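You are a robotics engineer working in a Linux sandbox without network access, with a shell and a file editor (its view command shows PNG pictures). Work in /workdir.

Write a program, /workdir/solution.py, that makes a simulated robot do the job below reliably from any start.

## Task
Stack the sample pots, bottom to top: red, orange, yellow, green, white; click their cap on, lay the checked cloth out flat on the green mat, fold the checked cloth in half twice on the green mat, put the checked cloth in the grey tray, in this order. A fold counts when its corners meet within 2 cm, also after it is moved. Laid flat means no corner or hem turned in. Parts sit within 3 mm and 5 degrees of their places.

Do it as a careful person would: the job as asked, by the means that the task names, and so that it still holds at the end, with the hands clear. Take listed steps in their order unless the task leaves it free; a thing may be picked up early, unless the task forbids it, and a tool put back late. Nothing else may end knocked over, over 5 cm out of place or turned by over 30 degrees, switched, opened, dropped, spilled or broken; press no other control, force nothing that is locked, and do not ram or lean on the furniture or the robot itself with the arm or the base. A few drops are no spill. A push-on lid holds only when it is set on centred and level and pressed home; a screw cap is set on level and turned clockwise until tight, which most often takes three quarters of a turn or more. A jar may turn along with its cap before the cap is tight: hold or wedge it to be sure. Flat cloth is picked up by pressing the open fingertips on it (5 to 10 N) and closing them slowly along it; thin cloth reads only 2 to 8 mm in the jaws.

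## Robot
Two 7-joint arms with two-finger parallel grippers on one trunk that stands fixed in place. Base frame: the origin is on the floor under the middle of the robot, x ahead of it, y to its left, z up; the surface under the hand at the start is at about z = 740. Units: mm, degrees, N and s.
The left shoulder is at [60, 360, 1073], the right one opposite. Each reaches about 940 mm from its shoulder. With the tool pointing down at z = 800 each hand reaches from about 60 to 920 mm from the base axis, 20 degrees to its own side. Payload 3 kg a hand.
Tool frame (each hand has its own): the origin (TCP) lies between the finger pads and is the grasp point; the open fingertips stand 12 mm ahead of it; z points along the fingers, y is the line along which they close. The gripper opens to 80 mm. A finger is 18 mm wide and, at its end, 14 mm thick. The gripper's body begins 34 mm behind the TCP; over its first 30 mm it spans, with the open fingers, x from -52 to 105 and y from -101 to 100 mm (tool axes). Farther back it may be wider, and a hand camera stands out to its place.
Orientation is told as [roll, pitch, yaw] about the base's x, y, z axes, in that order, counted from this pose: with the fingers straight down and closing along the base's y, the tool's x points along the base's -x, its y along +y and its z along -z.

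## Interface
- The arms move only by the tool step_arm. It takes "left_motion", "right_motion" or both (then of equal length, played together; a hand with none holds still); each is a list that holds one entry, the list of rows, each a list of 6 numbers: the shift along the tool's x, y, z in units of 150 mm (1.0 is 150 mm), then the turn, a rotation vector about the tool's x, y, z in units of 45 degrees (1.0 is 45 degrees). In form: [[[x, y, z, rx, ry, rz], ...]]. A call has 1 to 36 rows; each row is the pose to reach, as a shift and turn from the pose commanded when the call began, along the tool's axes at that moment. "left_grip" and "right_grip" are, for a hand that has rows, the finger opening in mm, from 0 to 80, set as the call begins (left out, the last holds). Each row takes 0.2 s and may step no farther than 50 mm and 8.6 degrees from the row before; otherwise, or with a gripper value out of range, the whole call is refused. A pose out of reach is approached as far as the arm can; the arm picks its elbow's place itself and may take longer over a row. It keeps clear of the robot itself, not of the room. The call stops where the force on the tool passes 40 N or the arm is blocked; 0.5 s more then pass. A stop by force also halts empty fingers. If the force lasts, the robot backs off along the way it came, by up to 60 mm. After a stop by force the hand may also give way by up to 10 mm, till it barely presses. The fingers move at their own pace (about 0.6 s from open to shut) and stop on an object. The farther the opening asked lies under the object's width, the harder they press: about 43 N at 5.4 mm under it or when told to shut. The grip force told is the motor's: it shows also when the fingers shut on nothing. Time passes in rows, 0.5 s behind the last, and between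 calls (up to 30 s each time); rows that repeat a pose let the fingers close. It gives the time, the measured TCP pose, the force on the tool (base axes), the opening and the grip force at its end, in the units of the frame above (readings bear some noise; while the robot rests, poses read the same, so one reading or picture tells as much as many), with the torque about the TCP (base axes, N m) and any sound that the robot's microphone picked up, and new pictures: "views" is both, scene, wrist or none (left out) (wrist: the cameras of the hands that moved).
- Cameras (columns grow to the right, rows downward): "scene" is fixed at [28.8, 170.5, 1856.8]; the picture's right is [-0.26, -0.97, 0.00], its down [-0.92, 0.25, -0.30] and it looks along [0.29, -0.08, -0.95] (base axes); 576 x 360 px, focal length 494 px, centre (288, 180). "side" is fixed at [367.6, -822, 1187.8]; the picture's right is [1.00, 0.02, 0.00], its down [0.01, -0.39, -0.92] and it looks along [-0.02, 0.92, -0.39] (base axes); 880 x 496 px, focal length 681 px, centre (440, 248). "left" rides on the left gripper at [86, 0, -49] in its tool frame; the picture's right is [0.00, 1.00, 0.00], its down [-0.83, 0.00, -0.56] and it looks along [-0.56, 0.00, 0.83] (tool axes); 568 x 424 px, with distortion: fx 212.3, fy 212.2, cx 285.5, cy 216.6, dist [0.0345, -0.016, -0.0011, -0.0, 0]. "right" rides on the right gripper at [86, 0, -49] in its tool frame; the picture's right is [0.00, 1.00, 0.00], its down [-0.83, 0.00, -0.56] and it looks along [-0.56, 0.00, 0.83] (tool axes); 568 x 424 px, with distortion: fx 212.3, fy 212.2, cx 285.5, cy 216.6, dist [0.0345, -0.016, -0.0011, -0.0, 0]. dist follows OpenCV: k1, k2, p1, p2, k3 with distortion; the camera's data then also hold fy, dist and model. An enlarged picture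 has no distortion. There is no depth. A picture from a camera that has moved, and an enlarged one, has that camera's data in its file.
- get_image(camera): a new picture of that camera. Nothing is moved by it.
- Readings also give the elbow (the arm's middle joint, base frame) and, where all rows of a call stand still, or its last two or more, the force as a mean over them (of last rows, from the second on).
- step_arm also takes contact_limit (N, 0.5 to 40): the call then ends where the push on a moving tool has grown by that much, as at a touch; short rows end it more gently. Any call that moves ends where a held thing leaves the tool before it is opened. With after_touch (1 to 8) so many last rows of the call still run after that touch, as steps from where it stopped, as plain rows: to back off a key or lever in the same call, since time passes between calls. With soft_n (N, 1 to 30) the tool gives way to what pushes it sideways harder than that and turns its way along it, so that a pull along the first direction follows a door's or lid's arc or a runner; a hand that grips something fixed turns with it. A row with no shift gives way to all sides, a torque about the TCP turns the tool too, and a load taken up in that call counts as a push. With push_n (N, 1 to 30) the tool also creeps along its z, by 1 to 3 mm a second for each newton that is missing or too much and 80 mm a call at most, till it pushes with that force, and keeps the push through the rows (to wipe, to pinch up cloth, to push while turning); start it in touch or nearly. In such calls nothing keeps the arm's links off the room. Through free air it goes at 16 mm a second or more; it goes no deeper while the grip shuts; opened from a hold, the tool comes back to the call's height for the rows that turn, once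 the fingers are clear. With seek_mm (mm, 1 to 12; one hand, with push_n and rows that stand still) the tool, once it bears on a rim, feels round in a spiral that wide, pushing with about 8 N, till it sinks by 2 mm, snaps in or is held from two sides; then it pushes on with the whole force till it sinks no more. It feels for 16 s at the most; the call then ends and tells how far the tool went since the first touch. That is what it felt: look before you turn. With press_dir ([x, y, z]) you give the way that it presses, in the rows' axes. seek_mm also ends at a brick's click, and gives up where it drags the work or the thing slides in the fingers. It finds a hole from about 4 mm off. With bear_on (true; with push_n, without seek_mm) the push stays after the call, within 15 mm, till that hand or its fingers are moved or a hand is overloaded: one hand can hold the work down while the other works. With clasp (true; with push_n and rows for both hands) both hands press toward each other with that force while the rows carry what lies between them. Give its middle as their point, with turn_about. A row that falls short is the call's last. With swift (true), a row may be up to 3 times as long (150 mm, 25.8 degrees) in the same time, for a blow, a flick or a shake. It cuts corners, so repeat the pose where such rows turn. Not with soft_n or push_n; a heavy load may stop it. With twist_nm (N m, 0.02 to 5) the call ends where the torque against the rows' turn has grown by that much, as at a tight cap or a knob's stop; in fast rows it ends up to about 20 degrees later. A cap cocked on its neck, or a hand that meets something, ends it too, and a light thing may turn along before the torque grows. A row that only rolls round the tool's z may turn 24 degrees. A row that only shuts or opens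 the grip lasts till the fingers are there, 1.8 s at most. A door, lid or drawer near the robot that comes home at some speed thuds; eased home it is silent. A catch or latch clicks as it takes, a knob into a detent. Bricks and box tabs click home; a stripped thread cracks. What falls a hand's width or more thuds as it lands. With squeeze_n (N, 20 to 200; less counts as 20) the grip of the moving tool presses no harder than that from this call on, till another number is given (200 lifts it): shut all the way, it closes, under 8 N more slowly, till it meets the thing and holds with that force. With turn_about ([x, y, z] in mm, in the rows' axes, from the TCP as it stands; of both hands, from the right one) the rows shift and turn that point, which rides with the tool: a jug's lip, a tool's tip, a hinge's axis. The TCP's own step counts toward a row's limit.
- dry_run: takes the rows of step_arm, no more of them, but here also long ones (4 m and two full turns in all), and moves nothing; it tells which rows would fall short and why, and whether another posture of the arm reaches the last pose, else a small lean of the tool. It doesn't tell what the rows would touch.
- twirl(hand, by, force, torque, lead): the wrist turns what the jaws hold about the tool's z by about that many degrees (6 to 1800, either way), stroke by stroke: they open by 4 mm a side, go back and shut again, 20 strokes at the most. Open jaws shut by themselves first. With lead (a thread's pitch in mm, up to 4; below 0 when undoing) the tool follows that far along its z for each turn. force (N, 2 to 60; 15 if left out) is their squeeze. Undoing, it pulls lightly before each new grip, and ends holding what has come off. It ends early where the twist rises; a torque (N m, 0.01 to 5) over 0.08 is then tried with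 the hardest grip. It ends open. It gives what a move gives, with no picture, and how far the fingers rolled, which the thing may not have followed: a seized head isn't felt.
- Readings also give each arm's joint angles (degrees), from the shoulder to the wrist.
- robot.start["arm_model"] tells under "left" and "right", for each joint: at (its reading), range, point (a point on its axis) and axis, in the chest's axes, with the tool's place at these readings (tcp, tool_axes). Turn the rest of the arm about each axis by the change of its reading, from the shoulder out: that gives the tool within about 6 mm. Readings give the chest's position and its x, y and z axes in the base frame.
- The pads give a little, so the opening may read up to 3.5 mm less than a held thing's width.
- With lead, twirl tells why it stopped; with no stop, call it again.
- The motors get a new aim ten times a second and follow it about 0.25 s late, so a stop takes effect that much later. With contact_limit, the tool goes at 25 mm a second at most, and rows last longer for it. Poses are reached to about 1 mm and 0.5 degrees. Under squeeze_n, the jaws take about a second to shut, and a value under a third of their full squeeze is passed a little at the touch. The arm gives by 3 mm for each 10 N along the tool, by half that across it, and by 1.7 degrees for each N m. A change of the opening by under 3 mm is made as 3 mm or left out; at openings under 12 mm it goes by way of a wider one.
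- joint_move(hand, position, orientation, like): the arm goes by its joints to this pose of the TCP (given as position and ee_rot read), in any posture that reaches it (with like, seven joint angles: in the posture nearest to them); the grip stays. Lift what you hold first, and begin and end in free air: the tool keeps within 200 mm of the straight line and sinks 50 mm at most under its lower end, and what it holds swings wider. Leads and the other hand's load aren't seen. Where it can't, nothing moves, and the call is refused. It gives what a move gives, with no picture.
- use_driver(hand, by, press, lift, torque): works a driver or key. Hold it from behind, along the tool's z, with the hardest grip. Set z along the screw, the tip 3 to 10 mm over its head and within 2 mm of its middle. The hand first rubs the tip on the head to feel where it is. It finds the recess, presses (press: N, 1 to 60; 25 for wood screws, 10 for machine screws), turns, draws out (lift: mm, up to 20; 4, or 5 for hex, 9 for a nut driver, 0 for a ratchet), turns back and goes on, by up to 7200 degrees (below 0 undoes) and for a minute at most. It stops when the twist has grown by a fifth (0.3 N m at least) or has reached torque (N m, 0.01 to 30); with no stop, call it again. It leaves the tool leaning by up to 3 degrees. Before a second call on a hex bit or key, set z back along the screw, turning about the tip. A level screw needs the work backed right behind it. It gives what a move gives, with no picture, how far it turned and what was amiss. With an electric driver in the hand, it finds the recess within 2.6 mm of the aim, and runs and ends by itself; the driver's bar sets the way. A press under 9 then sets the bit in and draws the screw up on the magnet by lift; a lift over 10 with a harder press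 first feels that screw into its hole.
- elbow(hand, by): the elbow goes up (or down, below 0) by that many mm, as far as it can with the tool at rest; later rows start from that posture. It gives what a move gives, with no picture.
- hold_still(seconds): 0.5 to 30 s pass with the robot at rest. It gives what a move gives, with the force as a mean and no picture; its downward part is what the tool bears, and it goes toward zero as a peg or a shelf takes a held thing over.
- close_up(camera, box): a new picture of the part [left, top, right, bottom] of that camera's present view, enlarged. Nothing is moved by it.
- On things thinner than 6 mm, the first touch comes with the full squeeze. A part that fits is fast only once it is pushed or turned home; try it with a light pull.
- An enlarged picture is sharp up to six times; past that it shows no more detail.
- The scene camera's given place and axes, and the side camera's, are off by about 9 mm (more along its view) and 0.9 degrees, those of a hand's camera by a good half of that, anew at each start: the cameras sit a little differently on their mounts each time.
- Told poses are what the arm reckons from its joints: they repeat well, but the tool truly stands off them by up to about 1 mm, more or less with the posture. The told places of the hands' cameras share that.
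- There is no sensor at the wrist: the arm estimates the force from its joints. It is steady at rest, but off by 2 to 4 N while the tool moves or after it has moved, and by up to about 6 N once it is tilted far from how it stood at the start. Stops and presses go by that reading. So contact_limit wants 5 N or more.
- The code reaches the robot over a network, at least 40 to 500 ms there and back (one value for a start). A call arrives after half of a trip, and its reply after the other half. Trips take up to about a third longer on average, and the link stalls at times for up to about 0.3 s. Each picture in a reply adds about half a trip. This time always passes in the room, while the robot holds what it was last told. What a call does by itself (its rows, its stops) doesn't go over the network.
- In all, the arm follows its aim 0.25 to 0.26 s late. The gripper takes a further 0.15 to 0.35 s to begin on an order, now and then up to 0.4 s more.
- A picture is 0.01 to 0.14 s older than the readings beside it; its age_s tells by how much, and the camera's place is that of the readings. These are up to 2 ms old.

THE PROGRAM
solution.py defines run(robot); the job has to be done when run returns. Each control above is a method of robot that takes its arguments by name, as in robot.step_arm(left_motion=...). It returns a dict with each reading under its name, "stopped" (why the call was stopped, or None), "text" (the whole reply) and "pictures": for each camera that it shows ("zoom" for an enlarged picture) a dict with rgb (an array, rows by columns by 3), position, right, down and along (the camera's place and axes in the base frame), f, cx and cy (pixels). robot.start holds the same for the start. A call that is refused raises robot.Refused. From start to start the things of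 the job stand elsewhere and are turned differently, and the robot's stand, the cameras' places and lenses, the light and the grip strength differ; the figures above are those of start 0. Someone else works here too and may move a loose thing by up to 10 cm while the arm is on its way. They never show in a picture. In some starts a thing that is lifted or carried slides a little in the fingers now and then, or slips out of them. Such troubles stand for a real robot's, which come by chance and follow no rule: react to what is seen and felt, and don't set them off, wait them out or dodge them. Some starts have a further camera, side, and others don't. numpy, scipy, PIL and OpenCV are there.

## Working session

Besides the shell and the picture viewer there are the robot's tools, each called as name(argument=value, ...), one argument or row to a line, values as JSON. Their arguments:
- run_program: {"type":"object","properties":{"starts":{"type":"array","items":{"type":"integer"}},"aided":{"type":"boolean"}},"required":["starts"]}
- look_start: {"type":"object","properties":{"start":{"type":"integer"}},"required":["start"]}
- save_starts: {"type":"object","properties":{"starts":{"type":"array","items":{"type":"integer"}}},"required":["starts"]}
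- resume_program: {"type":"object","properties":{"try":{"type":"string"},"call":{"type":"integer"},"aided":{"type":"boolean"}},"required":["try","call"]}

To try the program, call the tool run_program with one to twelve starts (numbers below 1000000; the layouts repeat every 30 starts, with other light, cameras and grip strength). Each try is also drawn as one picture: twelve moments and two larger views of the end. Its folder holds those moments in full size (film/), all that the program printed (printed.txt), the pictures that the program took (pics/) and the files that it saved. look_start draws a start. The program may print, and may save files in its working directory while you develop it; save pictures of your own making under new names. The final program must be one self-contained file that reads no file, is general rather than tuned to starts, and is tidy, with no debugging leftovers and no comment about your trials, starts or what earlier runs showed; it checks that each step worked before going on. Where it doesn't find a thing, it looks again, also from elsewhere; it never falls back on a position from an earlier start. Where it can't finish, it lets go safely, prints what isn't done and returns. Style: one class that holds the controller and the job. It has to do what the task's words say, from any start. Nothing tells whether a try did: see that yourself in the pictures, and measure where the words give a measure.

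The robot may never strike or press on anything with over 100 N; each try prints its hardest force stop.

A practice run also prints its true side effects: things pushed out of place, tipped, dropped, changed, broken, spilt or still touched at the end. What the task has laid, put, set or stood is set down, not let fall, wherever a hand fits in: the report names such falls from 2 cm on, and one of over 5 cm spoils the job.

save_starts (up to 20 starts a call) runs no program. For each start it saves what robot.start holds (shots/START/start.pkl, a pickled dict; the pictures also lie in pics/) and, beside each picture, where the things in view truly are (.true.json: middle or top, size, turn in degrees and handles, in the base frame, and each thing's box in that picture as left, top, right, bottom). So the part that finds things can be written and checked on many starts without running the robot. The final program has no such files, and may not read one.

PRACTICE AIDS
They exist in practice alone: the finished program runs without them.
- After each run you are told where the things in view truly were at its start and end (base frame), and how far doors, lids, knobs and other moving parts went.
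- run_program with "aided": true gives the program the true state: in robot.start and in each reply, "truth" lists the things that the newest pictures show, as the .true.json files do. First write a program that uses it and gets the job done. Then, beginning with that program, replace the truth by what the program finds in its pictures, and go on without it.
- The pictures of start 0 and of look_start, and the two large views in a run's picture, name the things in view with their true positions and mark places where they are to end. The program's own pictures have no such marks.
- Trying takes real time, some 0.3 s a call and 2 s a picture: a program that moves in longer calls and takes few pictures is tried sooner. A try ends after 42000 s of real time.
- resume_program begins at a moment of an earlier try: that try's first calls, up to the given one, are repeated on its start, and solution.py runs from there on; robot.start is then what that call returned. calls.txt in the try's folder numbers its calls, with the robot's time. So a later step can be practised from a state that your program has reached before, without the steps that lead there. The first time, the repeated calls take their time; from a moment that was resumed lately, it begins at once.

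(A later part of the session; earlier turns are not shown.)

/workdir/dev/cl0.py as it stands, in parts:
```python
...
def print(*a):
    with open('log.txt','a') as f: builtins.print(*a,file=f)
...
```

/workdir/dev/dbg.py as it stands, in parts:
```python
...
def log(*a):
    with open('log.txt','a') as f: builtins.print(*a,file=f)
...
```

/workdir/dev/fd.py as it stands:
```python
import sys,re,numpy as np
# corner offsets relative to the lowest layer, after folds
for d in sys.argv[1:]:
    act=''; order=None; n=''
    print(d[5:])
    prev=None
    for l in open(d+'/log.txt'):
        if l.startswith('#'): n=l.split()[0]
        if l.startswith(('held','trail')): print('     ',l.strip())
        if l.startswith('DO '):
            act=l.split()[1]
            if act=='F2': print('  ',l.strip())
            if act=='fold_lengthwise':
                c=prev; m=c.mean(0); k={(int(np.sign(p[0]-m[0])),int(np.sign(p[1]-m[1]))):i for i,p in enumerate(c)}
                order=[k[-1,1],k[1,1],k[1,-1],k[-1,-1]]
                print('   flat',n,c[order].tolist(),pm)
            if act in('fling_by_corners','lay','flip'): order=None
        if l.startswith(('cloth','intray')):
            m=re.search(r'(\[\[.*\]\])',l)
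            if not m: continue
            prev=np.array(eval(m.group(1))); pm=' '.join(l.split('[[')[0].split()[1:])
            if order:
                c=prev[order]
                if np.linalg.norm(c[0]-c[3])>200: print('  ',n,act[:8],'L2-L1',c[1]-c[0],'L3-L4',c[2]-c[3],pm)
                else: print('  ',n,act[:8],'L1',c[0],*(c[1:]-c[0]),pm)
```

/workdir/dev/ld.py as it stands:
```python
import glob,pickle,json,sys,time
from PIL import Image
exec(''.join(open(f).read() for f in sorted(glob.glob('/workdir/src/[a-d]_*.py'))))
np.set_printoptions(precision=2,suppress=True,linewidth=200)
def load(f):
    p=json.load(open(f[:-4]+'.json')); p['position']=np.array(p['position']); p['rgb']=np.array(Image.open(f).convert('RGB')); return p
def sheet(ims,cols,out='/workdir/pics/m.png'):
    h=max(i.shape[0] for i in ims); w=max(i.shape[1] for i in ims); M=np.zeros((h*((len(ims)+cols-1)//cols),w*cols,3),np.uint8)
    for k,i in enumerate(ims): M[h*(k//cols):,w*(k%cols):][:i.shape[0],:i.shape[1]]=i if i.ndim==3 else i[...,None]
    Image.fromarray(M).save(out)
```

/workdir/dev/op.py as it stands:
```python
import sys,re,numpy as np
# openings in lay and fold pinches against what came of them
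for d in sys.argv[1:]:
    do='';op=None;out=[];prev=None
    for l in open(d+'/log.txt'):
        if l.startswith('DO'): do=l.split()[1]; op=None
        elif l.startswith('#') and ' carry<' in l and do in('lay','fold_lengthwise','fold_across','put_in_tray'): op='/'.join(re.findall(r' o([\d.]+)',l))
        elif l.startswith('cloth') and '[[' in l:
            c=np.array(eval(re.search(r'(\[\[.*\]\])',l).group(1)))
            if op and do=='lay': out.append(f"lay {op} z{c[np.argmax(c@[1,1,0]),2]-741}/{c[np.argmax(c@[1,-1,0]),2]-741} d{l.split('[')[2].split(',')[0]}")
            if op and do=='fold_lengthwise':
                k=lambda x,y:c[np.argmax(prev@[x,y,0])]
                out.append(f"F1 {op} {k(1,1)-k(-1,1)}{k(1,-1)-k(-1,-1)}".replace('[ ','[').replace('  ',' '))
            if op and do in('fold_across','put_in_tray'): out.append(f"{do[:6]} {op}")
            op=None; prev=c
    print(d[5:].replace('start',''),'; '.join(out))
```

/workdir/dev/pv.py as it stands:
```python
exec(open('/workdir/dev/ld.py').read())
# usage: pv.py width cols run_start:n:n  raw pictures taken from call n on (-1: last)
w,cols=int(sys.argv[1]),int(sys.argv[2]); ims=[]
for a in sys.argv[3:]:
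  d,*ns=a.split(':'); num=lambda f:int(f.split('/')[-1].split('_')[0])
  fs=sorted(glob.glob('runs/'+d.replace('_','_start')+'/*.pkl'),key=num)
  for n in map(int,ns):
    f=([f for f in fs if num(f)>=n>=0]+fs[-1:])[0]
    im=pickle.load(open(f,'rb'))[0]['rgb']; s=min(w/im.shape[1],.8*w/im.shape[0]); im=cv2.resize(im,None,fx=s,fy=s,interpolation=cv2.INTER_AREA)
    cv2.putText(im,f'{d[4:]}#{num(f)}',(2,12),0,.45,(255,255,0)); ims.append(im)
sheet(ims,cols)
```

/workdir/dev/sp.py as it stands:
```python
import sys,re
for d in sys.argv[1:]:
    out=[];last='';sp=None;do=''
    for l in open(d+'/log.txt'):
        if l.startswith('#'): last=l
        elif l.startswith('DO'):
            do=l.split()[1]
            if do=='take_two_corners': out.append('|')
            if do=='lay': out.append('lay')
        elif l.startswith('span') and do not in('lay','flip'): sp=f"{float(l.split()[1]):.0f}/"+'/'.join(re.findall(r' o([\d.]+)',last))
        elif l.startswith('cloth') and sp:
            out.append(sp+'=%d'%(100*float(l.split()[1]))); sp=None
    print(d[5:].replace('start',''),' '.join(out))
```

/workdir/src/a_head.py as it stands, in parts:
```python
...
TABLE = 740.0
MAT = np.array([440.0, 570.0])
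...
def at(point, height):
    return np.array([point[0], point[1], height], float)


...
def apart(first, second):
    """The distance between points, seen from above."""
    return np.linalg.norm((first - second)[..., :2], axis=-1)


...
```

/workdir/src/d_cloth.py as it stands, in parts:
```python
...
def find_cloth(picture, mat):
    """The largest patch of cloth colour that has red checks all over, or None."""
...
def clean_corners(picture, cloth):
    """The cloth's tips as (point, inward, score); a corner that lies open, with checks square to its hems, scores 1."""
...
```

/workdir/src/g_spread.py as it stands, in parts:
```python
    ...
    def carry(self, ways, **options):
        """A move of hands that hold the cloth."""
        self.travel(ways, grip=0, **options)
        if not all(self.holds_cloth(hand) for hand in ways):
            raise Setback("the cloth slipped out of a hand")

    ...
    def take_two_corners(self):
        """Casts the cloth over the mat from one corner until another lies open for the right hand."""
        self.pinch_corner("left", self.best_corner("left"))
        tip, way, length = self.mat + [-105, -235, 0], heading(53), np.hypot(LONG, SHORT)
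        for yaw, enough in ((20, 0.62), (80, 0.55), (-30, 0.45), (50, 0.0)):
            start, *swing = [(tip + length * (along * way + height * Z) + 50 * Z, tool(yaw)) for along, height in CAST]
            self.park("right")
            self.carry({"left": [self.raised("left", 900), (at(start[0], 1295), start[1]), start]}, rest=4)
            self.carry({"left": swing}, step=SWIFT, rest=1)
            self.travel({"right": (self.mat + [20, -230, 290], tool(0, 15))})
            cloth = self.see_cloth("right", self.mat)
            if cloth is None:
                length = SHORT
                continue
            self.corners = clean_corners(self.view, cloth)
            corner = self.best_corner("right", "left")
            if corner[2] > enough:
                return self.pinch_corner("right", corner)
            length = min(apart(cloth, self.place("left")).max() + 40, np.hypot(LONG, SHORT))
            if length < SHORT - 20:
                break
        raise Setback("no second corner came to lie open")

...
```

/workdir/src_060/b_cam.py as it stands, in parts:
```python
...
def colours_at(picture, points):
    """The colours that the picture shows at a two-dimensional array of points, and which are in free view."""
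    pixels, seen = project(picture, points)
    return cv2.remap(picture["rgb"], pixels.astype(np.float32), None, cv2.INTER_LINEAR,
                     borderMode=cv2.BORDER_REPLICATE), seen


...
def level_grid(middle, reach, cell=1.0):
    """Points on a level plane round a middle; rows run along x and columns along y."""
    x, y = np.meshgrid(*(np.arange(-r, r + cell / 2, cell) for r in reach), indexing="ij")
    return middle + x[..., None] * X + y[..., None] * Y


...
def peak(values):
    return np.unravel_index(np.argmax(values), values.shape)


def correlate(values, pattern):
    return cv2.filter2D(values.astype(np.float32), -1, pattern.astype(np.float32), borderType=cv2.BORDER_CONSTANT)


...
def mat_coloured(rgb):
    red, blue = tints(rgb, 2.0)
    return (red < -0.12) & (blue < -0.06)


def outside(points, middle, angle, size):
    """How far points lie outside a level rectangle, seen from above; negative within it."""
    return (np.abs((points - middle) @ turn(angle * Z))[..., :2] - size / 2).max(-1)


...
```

```bash
cd /workdir && python3 dev/ev.py runs/064* | sed -E 's/(#[0-9]+! not all loose pots were found )+/NOTFOUND.. /; s/the cloth slipped out of a hand/slip/g; s/no second corner came to lie open/no2nd/g'
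```

```text
064_start125 |#129 (18) fl cast#135 (41) (33) (35) sp410 (37) fl sp463 (57) fl cast#209 (39) (38) sp442 (61) dr (60) fl cast#269 (43) sp483 (47) fl sp364 (79) lay#331 sp369 (98) s s (98) s s (99) flip#383 sp369 (99) s (99) dr (99) FOLD1#425 (51 m6,18) dr (50 m6,18) s s (50 m7,17) sf17 (50 m7,17) fl cast#478 (34) sp454 (66) lay#519 sp368 (90) lay#550 sp369 (98) s s #586GIVEUP practice time is over
064_start126 #23! the red part is not where it was |#135 (18) fl cast#141 (40) (59) (49) sp363 (74) fl sp441 (44) fl sp369 (51) fl cast#249 (35) sp462 (57) fl sp437 (45) fl cast#313 (36) (30) (42) (31) sp405 (46) fl sp268 (75) fl sp396 (56) lay#415 sp369 (99) s s (99) s (99) flip#463 sp369 (97) s s (99) s (99) flip#513 sp369 (99) s (99) dr (98) FOLD1#555 (51 m12,20) dr (50 m12,21) s s #600GIVEUP practice time is over
064_start129 #28take_part:LEFT #28! stopped in row 4 (right hand): the held th #54carry_part:LEFT #54! stopped in row 14 (right hand): the held t #66take_part:LEFT #66! stopped in row 4 (right hand): the held th |#163 (19) fl cast#169 (42) sp484 (41) fl sp378 (78) dr (80) dr (80) lay#252 sp370 (99) s s s s (100) s s s (100) flip#317 sp368 (100) dr (100) FOLD1#352 (50 m8,13) dr (50 m9,12) s s (50 m8,12) sf2 sf4 FOLD2#398 (26 m21) dr (26 m21) s (26 m12) sf7 PUT#446 (20 m14) (26 m14) sf13 #480DONE 889.1
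064_start130 #117! the cap part did not sink into its seat |#150 (19) fl cast#156 (35) (48) (54) sp480 (63) fl sp419 (66) lay#231 sp370 (100) s (100) s (100) flip#276 sp370 (100) s (100) dr (98) FOLD1#318 (51 m8,11) dr (50 m8,12) s s (51 m10,12) sf8 sf10 FOLD2#363 (50 m7,10) fl cast#393 (31) (37) sp392 (24) fl sp392 (34) fl sp455 (25) fl cast#487 (35) (33) sp361 (37) fl sp427 (28) fl #567carry:F50 #567! stopped in row 1 (left hand): the force on #575GIVEUP practice time is over
064_start131 |#128 (18) fl cast#134 (46) sp481 (53) fl sp385 (86) lay#196 sp369 (100) s (100) s (100) flip#240 sp369 (88) lay#271 sp368 (99) FOLD1#297 (50 m11,18) dr (49 m10,18) s s (49 m10,18) sf4 sf3 FOLD2#343 (49 m10,31) dr (49 m10,25) s s (49 m10,19) sf4 sf4 FOLD2#386 (49 m10,17) dr (50 m10,19) s s (50 m10,18) sf4 sf3 FOLD2#430 (49 m11,18) dr (50 m12,19) s s (50 m12,18) sf4 sf6 FOLD2#474 (26 m29) dr (26 m29) s (26 m26) sf18 (26 m26) fl cast#531 (15) #547! no2nd (13 m54) fl cast#563 (19) #578! no2nd (16) fl cast#594 (44) (31) (50) sp483 #642GIVEUP practice time is over
064_start132 #56! the yellow part is not where it was |#135 (18) fl cast#141 (24) (26) (30) sp402 (52) fl sp345 (64) fl sp481 (43) fl sp305 (51) fl cast#271 (56) (40) sp481 (46) fl sp313 (72) fl sp480 (44) fl sp374 (65) fl cast#384 (41) (47) (53) sp333 (69) fl sp449 (42) fl sp342 (48) fl cast#479 (36) (31) sp480 (59) fl sp319 (87) fl sp366 (78) fl sp350 (70) fl cast#593 (37) sp482 #629GIVEUP practice time is over
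064_start133 |#129 (24) fl cast#135 #143gather:F60 #145gather:F49 (51) sp480 (52) fl sp382 (90) fl sp301 (82) fl sp360 (52) fl cast#241 (56) sp480 (53) fl sp379 (88) lay#305 sp369 (98) s s (98) s (98) flip#355 sp369 (100) s s (100) dr (100) FOLD1#402 (51 m2,23) s s (51 m2,20) sf6 sf8 FOLD2#440 #464! the cloth's edge is not where it was (28 m30) fl cast#476 (39) sp443 (67) lay#518 sp369 (98) s s s (99) s (99) flip#571 sp368 (98) s s (98) dr (97) FOLD1#618 (52 m7,42) fl cast#650 (31) (30) sp407 #692GIVEUP practice time is over
064_start134 |#129 (19) fl cast#135 (42) sp482 (47) fl sp381 (82) dr (85) lay#207 sp369 (95) lay#238 sp368 (97) fl cast#269 (47) (41) (59) sp481 (51) fl sp380 (94) lay#345 sp368 (98) s (98) s (100) flip#389 sp368 (99) dr (97) FOLD1#424 (51 m8,15) dr (50 m8,15) s s (50 m7,13) sf8 sf7 FOLD2#469 (50 m13,17) s s (50 m13,19) sf8 sf15 (50 m13,19) fl cast#513 (34) sp373 (44 m12,16) fl sp412 #571GIVEUP practice time is over
064_start135 |#130 (18) fl cast#136 (41) sp479 (61) fl sp331 (88) fl sp386 (81) fl sp340 (76) fl cast#244 (45) sp478 (53) fl sp340 (80) fl sp306 (67) fl cast#330 (54) sp388 (92) lay#371 sp368 (99) FOLD1#398 (50 m7,13) s s (50 m6,13) sf6 sf2 FOLD2#437 (49 m10,13) fl cast#467 (30) (39) sp388 (30 m23,44) fl sp440 (53) fl sp436 (31) fl cast#560 (44) (41) (40) (42) sp380 #615GIVEUP practice time is over
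064_start136 |#129 (19) fl cast#135 (39) sp480 (52) fl sp373 (73) lay#199 sp369 (99) s (99) s (99) flip#244 sp367 (100) s (100) dr (98) FOLD1#287 (52 m10,14) s s (52 m10,14) sf8 sf7 FOLD2#325 #349! the cloth's edge is not where it was (28 m33) fl cast#360 (36) sp382 (44) fl sp424 (63) dr (57) fl cast#436 (42) (40) sp482 (51) fl sp382 (88) lay#506 sp370 (99) s (99) FOLD1#540 (50 m10,22) s s (50 m10,19) sf9 sf14 (50 m10,19) fl cast#587 (33) (44) sp402 (55) fl sp266 (72) fl sp413 (77) dr #684GIVEUP practice time is over
064_start137 #62carry_part:LEFT #62! stopped in row 5 (right hand): the held th #89take_part:LEFT #89! stopped in row 4 (right hand): the held th #100carry_part:LEFT #100! stopped in row 4 (right hand): the held th #115! the green part did not sink into its seat #135! the green part did not sink into its seat #155! the green part did not sink into its seat #175! the green part did not sink into its seat #196! the green part did not sink into its seat #216! the green part did not sink into its seat #236! the green part did not sink into its seat #250! the green part is not in the jaws #268! the green part did not sink into its seat #288! the green part did not sink into its seat #303take_part:LEFT #303! stopped in row 4 (right hand): the held th NOTFOUND.. #317GIVEUP the green part could not be stacked
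064_start138 #79carry_part:LEFT #79! stopped in row 11 (right hand): the held t NOTFOUND.. #250GIVEUP the green part could not be stacked
```

```bash
cd /workdir && python3 dev/fd.py runs/064* | grep -v "drag\|fold_len"
```

```text
064_start125
   flat #425 [[354, 467, 757], [693, 471, 751], [693, 62, 741], [343, 68, 747]] 1.019 [418 415 356 354] 0.997 [10, 4, 3]
   #470 smooth L2-L1 [ 3  5 -4] L3-L4 [ 9 11 11] 0.522 [430 411 186 183] 0.971 [10, 10, 10]
   #473 smooth L2-L1 [ 3  5 -4] L3-L4 [ 9 11 11] 0.522 [430 411 187 183] 0.971 [11, 10, 9]
064_start126
   flat #555 [[337, 473, 742], [685, 471, 747], [679, 64, 741], [341, 73, 751]] 1.007 [424 410 356 348] 0.992 [10, 7, 5]
064_start129
   flat #352 [[332, 486, 749], [679, 494, 752], [676, 90, 748], [332, 90, 752]] 1.031 [423 412 356 359] 0.999 [9, 6, 3]
   #398 smooth L2-L1 [ 0  8 10] L3-L4 [-4  7  3] 0.523 [435 413 180 183] 0.984 [7, 5, 5]
      held [40.2 24.3] 22.0
      held [-40.2 -41.7] -24.0
   #431 fold_acr L1 [364 519 741] [0 8 8] [-3  5 15] [ 1  2 21] 0.269 [208 217 185 182] 0.994 [4, 3, 3]
   #446 smooth L1 [318 274 741] [1 8 4] [-4  6  5] [-2  4 12] 0.273 [212 214 185 185] 1.001 [5, 4, 2]
   #471 put_in_t L1 [387 160 741] [2 8 6] [-2  6  7] [ 0  3 14] 0.258 [190 230 202 202] 0.881 [44, 18, 18]
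      trail 173.9 [465.2  11.4 835.4]
   #480 put_in_t L1 [495  18 746] [2 5 7] [3 3 8] [ 6 -2 13] 0.377 [257 246 244 216] 0.942 [20, 18, 13]
   #480 put_in_t L1 [495  18 746] [2 5 7] [3 3 8] [ 6 -2 13] 0.192 [208 214 181 182] 0.723 [16, 16, 15]
064_start130
   flat #318 [[349, 435, 760], [690, 450, 748], [689, 38, 741], [339, 43, 746]] 1.021 [420 411 358 356] 0.995 [8, 6, 5]
   #363 smooth L2-L1 [-9 -5 -1] L3-L4 [12  0  4] 0.521 [433 411 188 181] 0.966 [13, 8, 6]
   #388 fold_acr L2-L1 [-9 -5 -1] L3-L4 [ 7 -2  1] 0.518 [432 412 189 179] 0.963 [13, 11, 8]
064_start131
   flat #297 [[311, 543, 753], [656, 547, 751], [644, 152, 741], [302, 135, 741]] 1.02 [416 415 356 358] 0.995 [11, 8, 4]
   #343 smooth L2-L1 [-9  1  6] L3-L4 [ 6  5 17] 0.511 [437 409 180 179] 0.973 [9, 9, 6]
   #367 fold_acr L2-L1 [-9  0  5] L3-L4 [  8 -27  15] 0.508 [433 417 175 180] 0.972 [20, 11, 8]
   #386 smooth L2-L1 [-9  1  5] L3-L4 [ 8 -4 17] 0.51 [433 410 179 181] 0.972 [10, 8, 7]
   #411 fold_acr L2-L1 [-9  0  5] L3-L4 [ 1  3 17] 0.51 [433 417 175 181] 0.973 [16, 12, 6]
   #430 smooth L2-L1 [-9  0  5] L3-L4 [ 6  4 17] 0.513 [433 417 178 179] 0.978 [10, 8, 7]
   #455 fold_acr L2-L1 [-10  -1   5] L3-L4 [10  2 16] 0.511 [433 418 176 180] 0.974 [14, 12, 10]
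   #474 smooth L2-L1 [-11  -2   5] L3-L4 [ 9  2 16] 0.513 [434 416 179 178] 0.977 [11, 8, 7]
      held [-1.7  4. ] 7.0
      held [-2.5  1.9] 5.0
   #508 fold_acr L1 [376 553 741] [-11  -1   7] [  4 -14   4] [-12 -18  20] 0.264 [213 209 181 184] 0.987 [5, 3, 3]
   #523 smooth L1 [328 331 741] [-10  -2   7] [  5 -14   4] [-14 -18  13] 0.27 [209 219 183 186] 0.987 [8, 6, 3]
   #526 smooth L1 [328 331 741] [-10  -2   7] [  5 -14   4] [-14 -18  13] 0.27 [209 219 183 186] 0.987 [8, 6, 3]
064_start132
064_start133
   flat #402 [[350, 461, 759], [693, 477, 741], [691, 65, 741], [343, 66, 747]] 1.026 [420 411 357 358] 0.999 [10, 9, 4]
   #440 smooth L2-L1 [-1 -2  1] L3-L4 [ 8 12 15] 0.521 [428 412 181 180] 0.993 [7, 5, 3]
      held [38.4 26. ] 21.0
   #471 fold_acr L1 [341 498 754] [1 1 2] [ -4 -19 -10] [ -9 -27   8] 0.281 [215 223 189 185] 0.993 [10, 2, 2]
   flat #618 [[336, 467, 741], [683, 470, 741], [690, 59, 742], [349, 80, 756]] 1.005 [424 400 352 360] 0.991 [9, 9, 5]
064_start134
   flat #424 [[339, 471, 749], [685, 463, 741], [691, 56, 743], [343, 73, 749]] 1.021 [422 410 355 356] 0.998 [11, 5, 3]
   #469 smooth L2-L1 [  2 -11   7] L3-L4 [-3  5  5] 0.522 [427 412 179 183] 0.993 [6, 5, 3]
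   #494 fold_acr L2-L1 [  1 -12   6] L3-L4 [ 10 -13   6] 0.523 [422 429 178 183] 0.985 [15, 12, 10]
   #505 smooth L2-L1 [  1 -12   7] L3-L4 [ 10 -15   6] 0.523 [422 429 178 182] 0.986 [14, 12, 9]
   #508 smooth L2-L1 [  1 -12   7] L3-L4 [ 10 -15   6] 0.523 [422 428 178 182] 0.986 [13, 12, 9]
064_start135
   flat #398 [[347, 445, 748], [694, 441, 743], [684, 50, 758], [334, 41, 743]] 1.025 [420 417 353 359] 0.996 [10, 7, 5]
   #437 smooth L2-L1 [-5 -2 12] L3-L4 [-6  0  0] 0.513 [432 419 171 182] 0.985 [6, 6, 4]
   #462 fold_acr L2-L1 [-5 -2 12] L3-L4 [ -3 -10  -2] 0.504 [428 417 169 185] 0.973 [11, 10, 7]
064_start136
   flat #287 [[344, 469, 749], [691, 467, 749], [691, 60, 741], [339, 67, 746]] 1.012 [420 409 355 353] 0.999 [6, 5, 3]
   #325 smooth L2-L1 [-5 -7  6] L3-L4 [ 8  5 11] 0.517 [426 413 179 178] 0.996 [4, 4, 3]
      held [36.2 27.2] 20.0
   #355 fold_acr L1 [341 510 744] [-5 -6  6] [ -7 -23   2] [-16 -29   7] 0.281 [212 222 192 184] 0.993 [13, 1, 1]
   flat #540 [[359, 446, 747], [704, 456, 748], [700, 52, 741], [360, 40, 742]] 0.998 [417 418 347 345] 0.999 [7, 5, 3]
   #579 smooth L2-L1 [-3  4  9] L3-L4 [-2 14 13] 0.518 [427 414 178 181] 0.99 [6, 6, 5]
   #582 smooth L2-L1 [-3  4  9] L3-L4 [-2 14 13] 0.518 [426 415 178 181] 0.99 [7, 5, 5]
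064_start137
064_start138
```

```bash
cd /workdir && cat > dev/dn.py <<'EOF'
import sys,re
for d in sys.argv[1:]:
    out=[];act=''
    for l in open(d+'/log.txt'):
        if l.startswith('#'): n=int(l.split()[0][1:])
        if l.startswith('DO '):
            act=l.split()[1]
            if act=='fold_lengthwise': out.append('F1')
        m=re.match(r'cloth ([\d.]+) \[(.*?)\] [\d.]+ \[(.*?)\]',l)
        if m and float(m.group(1))>0.9 and act in('lay','flip','smooth','drag'): out.append(f"{act[:2]}{n+2 if act in('lay','flip') else ''}:{m.group(3).split(',')[0]}")
    print(d[5:].replace('start',''),*out)
EOF
python3 dev/dn.py runs/061* runs/063* runs/064*; python3 dev/sp.py runs/064*; python3 dev/op.py runs/064* | grep -o "064_...\|fold_a [0-9.]*" | tr '\n' ' '; cat dev/cc.py
```

```text
061_102 la341:12 sm:8 F1
061_103 la404:9 F1
061_104 la245:18 la277:7 la371:12 sm:7 F1
061_105 la370:17 sm:11 F1
061_106
061_107 la214:11 F1 la576:21 sm:13 sm:12
061_108 la255:11 F1 la489:20 sm:21 sm:21 fl540:21 sm:22 sm:22
061_109 la303:11 sm:10 F1
061_120 la424:13 sm:13 sm:13 fl476:13 sm:10 dr:11 sm:9 F1
061_121 la305:13 sm:12 sm:12 fl352:19 sm:8 dr:9 F1
061_122 la239:18 sm:19 sm:19 fl291:7 dr:10 F1
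061_127 la486:15 sm:9 F1
063_123 la503:14 sm:7 F1
063_124 la237:8 F1
064_125 la359:12 sm:13 sm:13 fl412:16 sm:10 dr:10 F1 la548:51 la578:15
064_126 la443:25 sm:18 sm:17 fl493:13 sm:20 sm:22 fl542:12 sm:7 dr:10 F1
064_129 la281:21 sm:21 sm:21 fl346:10 dr:9 F1
064_130 la260:14 sm:14 sm:13 fl305:15 sm:7 dr:8 F1
064_131 la224:15 sm:16 sm:16 fl269:18 la299:11 F1
064_132
064_133 la335:20 sm:20 sm:20 fl385:18 sm:8 dr:10 F1 la547:15 sm:12 sm:11 fl601:11 sm:8 dr:9 F1
064_134 la236:12 la266:13 la373:18 sm:16 sm:17 fl418:10 dr:11 F1
064_135 la400:10 F1
064_136 la228:21 sm:22 sm:21 fl274:17 sm:6 dr:6 F1 la535:15 sm:7 F1
064_137
064_138
064_125 | 411/3.0/2.7=40 463/1.8/2.7=61 | 443/1.8/2.4=63 | 483/2.4/1.8=51 365/1.8/1.8=82 lay | 455/2.7/1.8=69 lay lay
064_126 | 363/2.2/1.9=78 441/1.9/1.9=46 370/2.4/1.9=54 | 463/1.9/2.0=62 438/1.9/1.9=49 | 405/1.9/8.8=48 268/1.9/2.2=76 396/3.1/1.9=60 lay
064_129 | 485/1.8/2.2=43 378/1.8/2.2=82 lay
064_130 | 481/1.9/1.7=67 419/1.7/1.9=69 lay | 393/2.9/2.7=24 392/2.5/2.7=34 455/1.7/2.7=25 | 361/3.0/2.7=39 427/2.7/2.7=31
064_131 | 482/1.9/2.1=57 386/1.9/2.5=89 lay lay | | |
064_132 | 403/2.0/2.5=55 345/1.6/2.5=67 481/2.0/2.5=46 306/1.7/2.5=55 | 481/1.8/2.0=49 313/2.0/2.0=76 481/2.6/2.0=46 375/2.0/2.0=69 | 334/2.0/2.2=73 449/2.0/2.1=45 342/2.2/2.1=51 | 480/2.0/2.0=62 320/2.5/2.0=90 366/2.2/2.3=82 350/2.2/2.1=74 |
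064_133 | 480/2.7/2.4=56 383/1.8/2.4=94 302/1.8/2.4=86 361/1.8/2.4=56 | 481/2.4/2.7=57 380/1.8/2.7=91 lay | 443/2.4/1.8=70 lay |
064_134 | 483/2.0/1.7=49 381/1.7/1.7=85 lay lay | 481/2.0/2.0=53 381/1.7/2.0=98 lay | 373/2.3/2.6=47
064_135 | 480/1.9/1.5=65 332/1.9/1.5=91 387/1.9/1.5=83 340/2.7/1.5=78 | 478/2.3/2.3=56 340/1.9/1.9=84 307/1.9/1.9=71 | 389/1.9/1.9=97 lay | 389/2.7/2.7=32 441/2.7/2.7=56 436/1.9/2.7=33 |
064_136 | 481/2.1/2.8=55 374/1.8/2.8=76 lay | 382/2.5/2.5=46 424/2.5/2.5=66 | 482/1.8/1.8=52 382/2.5/1.8=91 lay | 403/2.5/2.1=58 266/1.8/2.3=71 414/1.8/2.1=80
064_137 
064_138 
064_125 064_126 064_129 fold_a 4.8 064_130 fold_a 3.0 064_131 fold_a 2.5 fold_a 2.7 fold_a 2.8 fold_a 3.3 064_132 064_133 fold_a 6.0 064_134 fold_a 2.6 064_135 fold_a 2.7 064_136 fold_a 5.5 064_137 064_138 exec(open('/workdir/dev/ld.py').read())
# usage: cc.py cols run_start:n:corner(s)  close views round true corners; corner = nl nr fl fr
cols=int(sys.argv[1]); ims=[]
for a in sys.argv[2:]:
    d,lo,*cs=a.split(':')
    for f in sorted(glob.glob('runs/'+d.replace('_','_start')+'/*see_cloth.pkl'),key=lambda f:int(f.split('/')[-1].split('_')[0])):
        n=int(f.split('/')[-1].split('_')[0])
        if n<int(lo): continue
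        p,T,mat,pose=pickle.load(open(f,'rb'))
        if 'dist' in p and np.any(p['dist']): continue
        C=np.array(T['checked cloth']['own_corners'])
        for k in cs or ['nl','nr','fl','fr']:
            w=np.array([1 if k[0]=='f' else -1,1 if k[1]=='l' else -1,0]); c0=C[np.argmax(C@w)]
            g=level_grid(at(c0-12*w,744),(42,42),.35); im=colours_at(p,g)[0].copy()
            for c in C:
                q=p['position']+(c-p['position'])*(744-p['position'][2])/(c[2]-p['position'][2])
                cv2.circle(im,(int((q[1]-g[0,0,1])/.35),int((q[0]-g[0,0,0])/.35)),2,(0,255,255),-1)
            zs=[int(c[2]) for c in C if apart(c,c0)<60]
            cv2.putText(im,f"{d[4:]}#{n}{k} {zs}",(2,im.shape[0]-3),0,.4,(255,255,0)); ims.append(im)
        break
sheet(ims,cols)
```

```bash
cd /workdir && python3 dev/pv.py 320 4 064_125:359 064_126:443 064_129:281 064_130:260 064_131:224 064_133:335 064_134:236:266:373 064_136:228 061_108:489 061_122:239
```

```text
(no output)
```

View /workdir/pics/m.png

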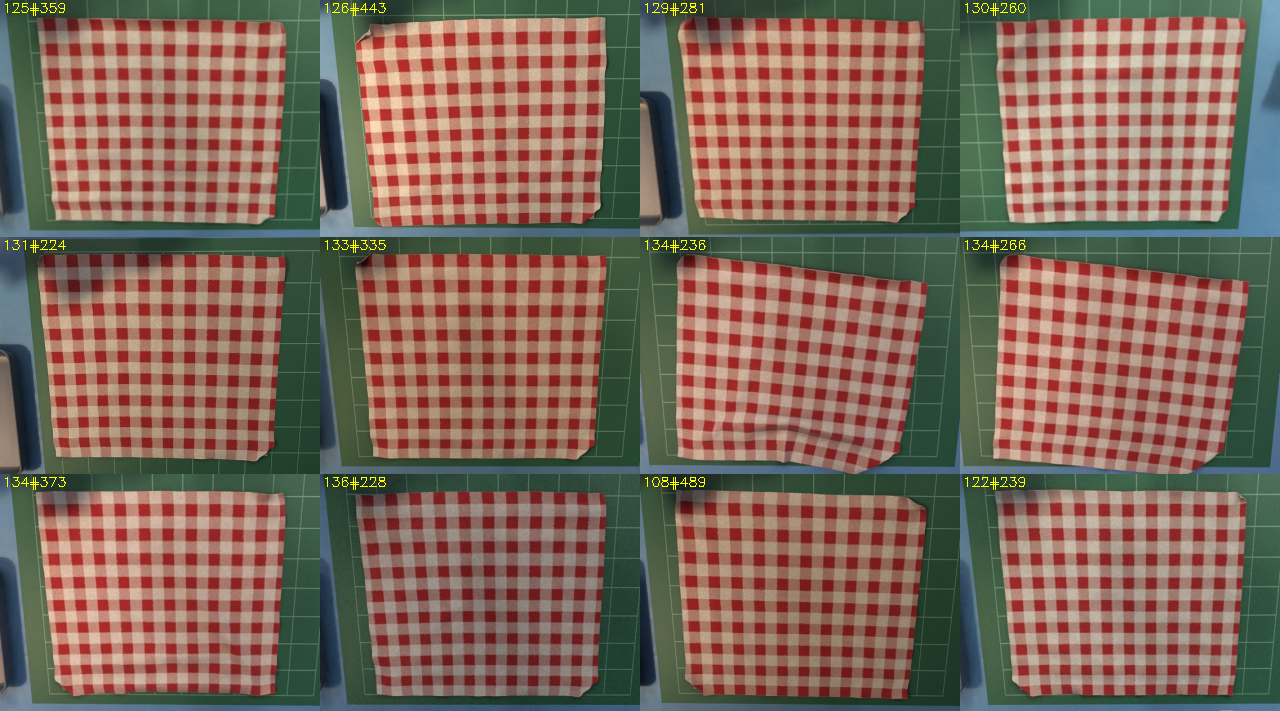

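```bash
cd /workdir && cat > dev/g2.py <<'EOF'
import sys,re,numpy as np
R=[]
for d in sys.argv[1:]:
    act='';rows=[]
    for l in open(d+'/log.txt'):
        if l.startswith('DO '): act=l.split()[1]; rows=[]
        m=re.match(r'#(\d+) \S+ (\w+)\S* l\[(.*?)\] \[(.*?)\] F(\S+) o(\S+) g(\d+)',l)
        if m and act=='fold_across':
            r=[*map(float,m.group(3).split()),*map(float,m.group(4).split()),*map(float,m.groups()[4:])]
            if m.group(2) in('press','gather'): rows.append(r)
            if m.group(2)=='carry' and rows:
                a=np.array(rows); rows=[]
                R.append((a[-1,7],f"{d[5:].replace('start','')}#{m.group(1)} o{a[-1,7]}>{r[7]} g{a[-1,8]:.0f} at{a[0,:2].astype(int)} F0 {a[0,6]} touch {a[1,2]} z {a[3:11,2].mean():.1f} F {a[3:11:2,6].round().astype(int)} roll {a[3:11,3].mean():.1f} pitch {a[3:11,4].mean():.1f}"))
for r in sorted(R): print(r[1])
EOF
python3 dev/g2.py runs/060* runs/061* runs/063* runs/064*
```

```text
060_100#326 o2.0>2.0 g44 at[564  -4] F0 -0.2 touch 755.3 z 754.5 F [5 5 5 4] roll 4.8 pitch -0.2
064_131#360 o2.5>2.5 g37 at[446 152] F0 1.3 touch 754.6 z 753.9 F [8 7 9 8] roll 3.7 pitch 0.2
064_134#487 o2.6>2.6 g19 at[448  80] F0 -0.9 touch 755.5 z 754.5 F [5 5 8 7] roll 3.7 pitch 0.1
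064_135#455 o2.7>2.7 g18 at[409  50] F0 0.0 touch 755.0 z 753.8 F [5 5 7 8] roll 3.6 pitch -0.0
064_131#404 o2.8>2.7 g18 at[447 157] F0 0.8 touch 754.7 z 754.0 F [7 1 8 7] roll 3.8 pitch -0.2
064_131#448 o2.9>2.8 g18 at[451 153] F0 2.4 touch 754.9 z 753.9 F [8 8 9 6] roll 3.8 pitch -0.0
064_130#381 o3.0>3.0 g19 at[443  48] F0 0.7 touch 755.1 z 754.0 F [6 7 5 5] roll 3.6 pitch 0.1
061_104#444 o3.2>3.2 g17 at[443  81] F0 -0.2 touch 755.0 z 754.0 F [7 6 7 7] roll 3.8 pitch 0.0
064_131#492 o3.3>3.3 g19 at[450 158] F0 1.9 touch 754.7 z 753.8 F [9 7 8 8] roll 3.8 pitch -0.1
060_90#335 o3.5>3.5 g20 at[562 104] F0 1.1 touch 754.6 z 754.0 F [7 6 7 5] roll 4.0 pitch -0.0
061_122#354 o3.6>2.0 g32 at[421  74] F0 1.5 touch 755.4 z 754.3 F [6 8 7 6] roll 3.6 pitch 0.2
060_91#285 o3.7>3.6 g26 at[560 101] F0 0.2 touch 755.1 z 754.1 F [6 3 6 5] roll 3.8 pitch -0.0
061_103#461 o3.7>3.7 g18 at[416  76] F0 0.5 touch 755.1 z 754.2 F [6 4 6 6] roll 3.7 pitch -0.0
060_94#287 o4.1>4.1 g21 at[560 109] F0 -0.9 touch 755.0 z 754.0 F [4 5 4 2] roll 3.5 pitch 0.0
063_123#569 o4.4>4.2 g4 at[427  41] F0 -0.7 touch 755.3 z 754.2 F [5 4 4 6] roll 3.6 pitch -0.0
061_107#271 o4.7>4.4 g43 at[403  76] F0 0.4 touch 754.8 z 753.8 F [6 6 4 6] roll 3.6 pitch -0.1
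064_129#415 o4.8>4.8 g31 at[447 101] F0 0.0 touch 755.6 z 754.6 F [5 5 4 4] roll 3.7 pitch 0.0
061_108#311 o5.0>4.8 g34 at[428  84] F0 -0.9 touch 755.1 z 754.1 F [6 4 5 7] roll 3.5 pitch -0.1
061_120#570 o5.1>4.8 g41 at[442 100] F0 -0.5 touch 754.5 z 753.6 F [6 4 4 5] roll 3.7 pitch -0.1
061_127#561 o5.2>5.2 g44 at[449 150] F0 -0.5 touch 755.1 z 753.9 F [5 3 5 4] roll 3.6 pitch -0.1
064_136#343 o5.5>5.3 g18 at[419  81] F0 0.2 touch 755.0 z 754.1 F [4 4 4 2] roll 3.7 pitch 0.0
061_109#386 o5.6>5.6 g14 at[448 154] F0 0.3 touch 754.8 z 754.2 F [7 9 6 7] roll 3.8 pitch -0.0
061_121#443 o6.0>4.9 g15 at[446  79] F0 1.5 touch 754.7 z 753.9 F [7 8 7 7] roll 3.8 pitch -0.0
064_133#458 o6.0>6.0 g16 at[417  75] F0 1.2 touch 754.6 z 753.7 F [4 4 4 5] roll 3.7 pitch -0.3
063_124#291 o6.3>5.2 g15 at[427  79] F0 0.2 touch 755.1 z 754.0 F [5 4 4 6] roll 3.7 pitch -0.2
061_102#409 o6.4>6.4 g18 at[432  64] F0 0.2 touch 755.1 z 754.3 F [6 5 5 5] roll 3.7 pitch -0.1
060_98#487 o6.5>6.2 g10 at[563 152] F0 2.0 touch 755.1 z 754.3 F [7 8 8 8] roll 3.8 pitch -0.0
061_105#436 o7.8>5.5 g17 at[418  40] F0 -0.9 touch 755.3 z 754.2 F [6 5 6 5] roll 3.8 pitch -0.1
060_92#303 o14.0>6.0 g28 at[562 103] F0 0.9 touch 755.0 z 754.2 F [6 8 5 6] roll 3.5 pitch -0.2
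```

```bash
cd /workdir && cat > dev/j2.py <<'EOF'
exec(open('/workdir/dev/ld.py').read())
ims=[]
for a in sys.argv[2:]:
    d,n,*t=a.split(':'); f=glob.glob('runs/'+d.replace('_','_start')+f'/{int(n):03d}_*.pkl')[0]
    im=pickle.load(open(f,'rb'))[0]['rgb'][130:300,190:380]; im=cv2.resize(im,None,fx=1.65,fy=1.65,interpolation=cv2.INTER_CUBIC)
    im=(255*(im/255)**.7).astype(np.uint8); cv2.putText(im,a,(2,12),0,.45,(255,255,0)); ims.append(im)
sheet(ims,int(sys.argv[1]))
EOF
python3 dev/j2.py 4 061_102:410:6.4one 061_127:562:5.2one 063_124:292:5.2one 064_133:459:6one 061_105:437:5.5two 061_107:272:4.4two 061_108:312:4.8two 064_131:493:3.3two 061_104:445:3.2one 061_122:355:2.0one 060_90:336:3.5one 063_123:570:4.2one
```

```text
(no output)
```

View /workdir/pics/m.png

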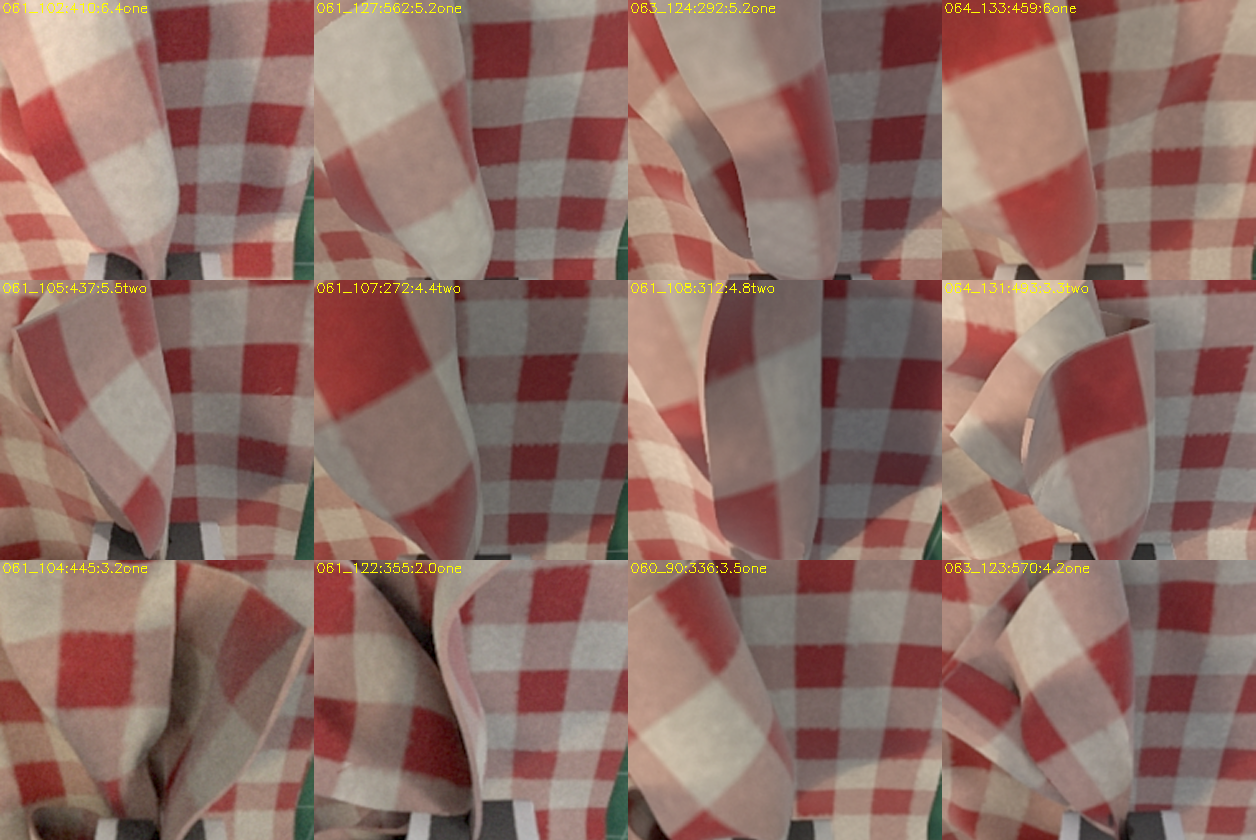

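```bash
cd /workdir && cat > dev/ap.py <<'EOF'
exec(open('/workdir/dev/ld.py').read())
from multiprocessing import Pool
def f(d):
    n=0; sp=None; do=''; out=[]
    for l in open(d+'/log.txt'):
        if l.startswith('#'): n=int(l.split()[0][1:])
        elif l.startswith('DO'): do=l.split()[1]
        elif l.startswith('span') and do not in('lay','flip'):
            sp=float(l.split()[1])
            if out and out[-1][-1]=='|': out[-1]+=f'{sp:.0f}'
        elif l.startswith('cloth') and sp:
            if sp>450:
                p,T,mat,pose=pickle.load(open(f'{d}/{n+2:03d}_see_cloth.pkl','rb'))
                cs=clean_corners(p,find_cloth(p,mat)); C=np.array(T['checked cloth']['own_corners']); r=pose['right'][0]
                a=apart(C,r).argmin(); s=f'{d[6:8]}_{d[14:]}#{n+2} {sp:.0f} '
                for nm,b in (('L',3-a),('S',a^1)):
                    sc=max([c[2] for c in cs if apart(c[0],C[b])<22]+[-1]); s+=f"{nm}{int(C[b][0])},{int(C[b][1]-r[1])} {sc:.1f} "
                out.append(s+'|')
            sp=None
    return out
with Pool(8) as P:
    for o in P.map(f,sys.argv[1:]):
        for s in o: print(s)
EOF
python3 dev/ap.py runs/061* runs/063* runs/064* | paste - - ; cat > /tmp/t.py <<'EOF'
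exec(open('/workdir/dev/ld.py').read())
for f in sorted(glob.glob('shots/*/start.pkl'))[:40]:
    s=pickle.load(open(f,'rb')); p=s['pictures']['scene']; p['position']=np.array(p['position'])
    grid = level_grid(at((500,300), TABLE), MAT, 3)
    rgb, seen = colours_at(p, grid)
    distance = outside(level_grid(0 * Z, (360, 360), 3), 0 * Z, 0, MAT)
    pattern = -distance * np.exp(-(distance / 16) ** 2)
    match = correlate(np.where(mat_coloured(rgb), 1, -1) * seen, pattern) / np.abs(pattern).sum()
    print(f.split('/')[1],p['position'].astype(int),grid[peak(match)][:2].astype(int),round(match.max(),2),end='; ')
EOF
python3 /tmp/t.py
```

```text
61_103#204 471 L595,305 0.8 S513,109 -1.0 |412	61_103#350 481 L589,299 0.7 S606,186 0.8 |389
61_104#181 481 L587,266 0.8 S557,145 0.8 |383	61_104#318 481 L573,273 0.7 S586,178 0.8 |373
61_105#175 451 L349,325 -1.0 S534,80 0.8 |260	61_105#314 482 L616,281 0.8 S533,219 -1.0 |404
61_107#415 467 L599,296 0.6 S424,66 -1.0 |423	61_107#479 482 L546,274 -1.0 S611,202 0.8 |328
61_107#522 481 L578,258 0.5 S563,209 -1.0 |355	61_109#249 481 L597,297 0.8 S556,159 0.7 |382
61_120#369 481 L608,295 0.8 S436,129 -1.0 |384	61_121#193 466 L622,310 0.8 S459,84 -1.0 |447
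61_127#231 485 L559,289 -1.0 S617,194 0.8 |314	61_127#432 482 L591,266 0.8 S571,183 0.5 |364
63_123#193 457 L604,300 0.8 S402,71 -1.0 |406	63_123#308 481 L549,257 -1.0 S586,219 0.8 |315
63_123#374 481 L516,254 -1.0 S545,199 -1.0 |481	63_123#441 481 L602,266 0.7 S563,236 -1.0 |381
63_124#184 479 L593,316 0.8 S585,164 0.8 |389	63_124#410 483 L561,202 0.7 S494,210 -1.0 |295
63_124#494 482 L585,275 0.5 S603,185 0.6 |317	63_124#560 482 L542,268 -0.0 S585,180 0.6 |372
64_125#206 463 L602,308 0.8 S502,63 -1.0 |443	64_125#308 483 L572,261 0.8 S389,86 -1.0 |365
64_125#517 455 L450,372 -1.0 S602,127 0.8 |	64_126#288 463 L615,302 0.8 S446,79 -1.0 |438
64_129#207 485 L562,289 0.8 S447,134 -1.0 |378	64_130#208 481 L613,277 0.8 S457,101 -1.0 |419
64_130#483 455 L320,338 -1.0 S321,79 -1.0 |361	64_131#172 482 L609,296 0.8 S580,170 0.6 |386
64_132#247 481 L496,248 -0.4 S553,131 0.7 |306	64_132#315 481 L552,261 0.4 S577,173 0.8 |313
64_132#359 481 L568,241 0.8 S501,177 -0.2 |375	64_132#525 480 L341,174 -1.0 S616,185 0.7 |320
64_133#173 480 L594,300 0.8 S584,173 0.8 |383	64_133#281 481 L607,295 0.8 S582,165 0.6 |380
64_134#173 483 L584,281 0.8 S406,108 -1.0 |381	64_134#321 481 L586,272 0.6 S604,195 0.6 |381
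64_135#175 480 L499,337 -1.0 S618,180 0.8 |332	64_135#283 478 L539,189 -1.0 S601,216 0.7 |340
64_136#175 481 L596,276 0.8 S538,128 0.7 |374	64_136#482 482 L605,284 0.7 S396,101 -1.0 |382
0 [  28  170 1856] [489 279] 0.49; 1 [ 492   92 1916] [504 285] 0.59; 10 [  35  -48 1856] [513 171] 0.82; 11 [ 540  562 2219] [516 408] 0.62; 12 [ 642  194 1896] [486 303] 0.42; 13 [ 689  260 1866] [498 279] 0.51; 14 [ 728  -44 1838] [510 318] 0.81; 15 [  26  185 1844] [486 201] 0.6; 16 [ 674  219 1877] [501 300] 0.48; 17 [ 175   -8 1891] [477 237] 0.66; 18 [  96  276 1880] [477 297] 0.54; 19 [ 299  372 1906] [495 384] 0.6; 2 [ 306  457 1862] [ 393 -258] 0.31; 3 [  25  -61 1836] [495 192] 0.65; 30 [ -30  869 1482] [513 273] 0.61; 31 [ 461  128 1920] [504 282] 0.39; 32 [ 380  303 1901] [501 282] 0.51; 33 [ 306  -31 1906] [495 201] 0.71; 34 [ 778   32 1829] [489 288] 0.87; 35 [  32  -13 1843] [504 312] 0.79; 36 [ 442  338 1904] [483 300] 0.52; 37 [ 771  151 1847] [486 393] 0.92; 38 [ 555  348 1893] [492 375] 0.38; 39 [ 730  342 1861] [501 336] 0.54; 4 [ 706   10 1854] [513 297] 0.72; 40 [ 263  230 1901] [498 213] 0.52; 41 [ 606  538 1846] [489 420] 0.41; 42 [ 650  184 2257] [492 306] 0.64; 43 [  51  143 2228] [510 321] 0.71; 44 [ 566  262 1897] [492 306] 0.45; 45 [ 249   37 1914] [492 201] 0.72; 46 [ 528  352 1893] [507 315] 0.39; 47 [ 160   11 1890] [489 237] 0.68; 48 [ 174  122 1911] [495 303] 0.64; 49 [ 471  235 1918] [480 402] 0.52; 5 [ 696  213 1870] [492 270] 0.49; 6 [ 152 -129 1855] [513 282] 0.95; 7 [  77   24 1842] [510 402] 0.6; 8 [ 553  113 1899] [519 324] 0.66; 9 [ 106   -2 1879] [507 342] 0.75; 
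```

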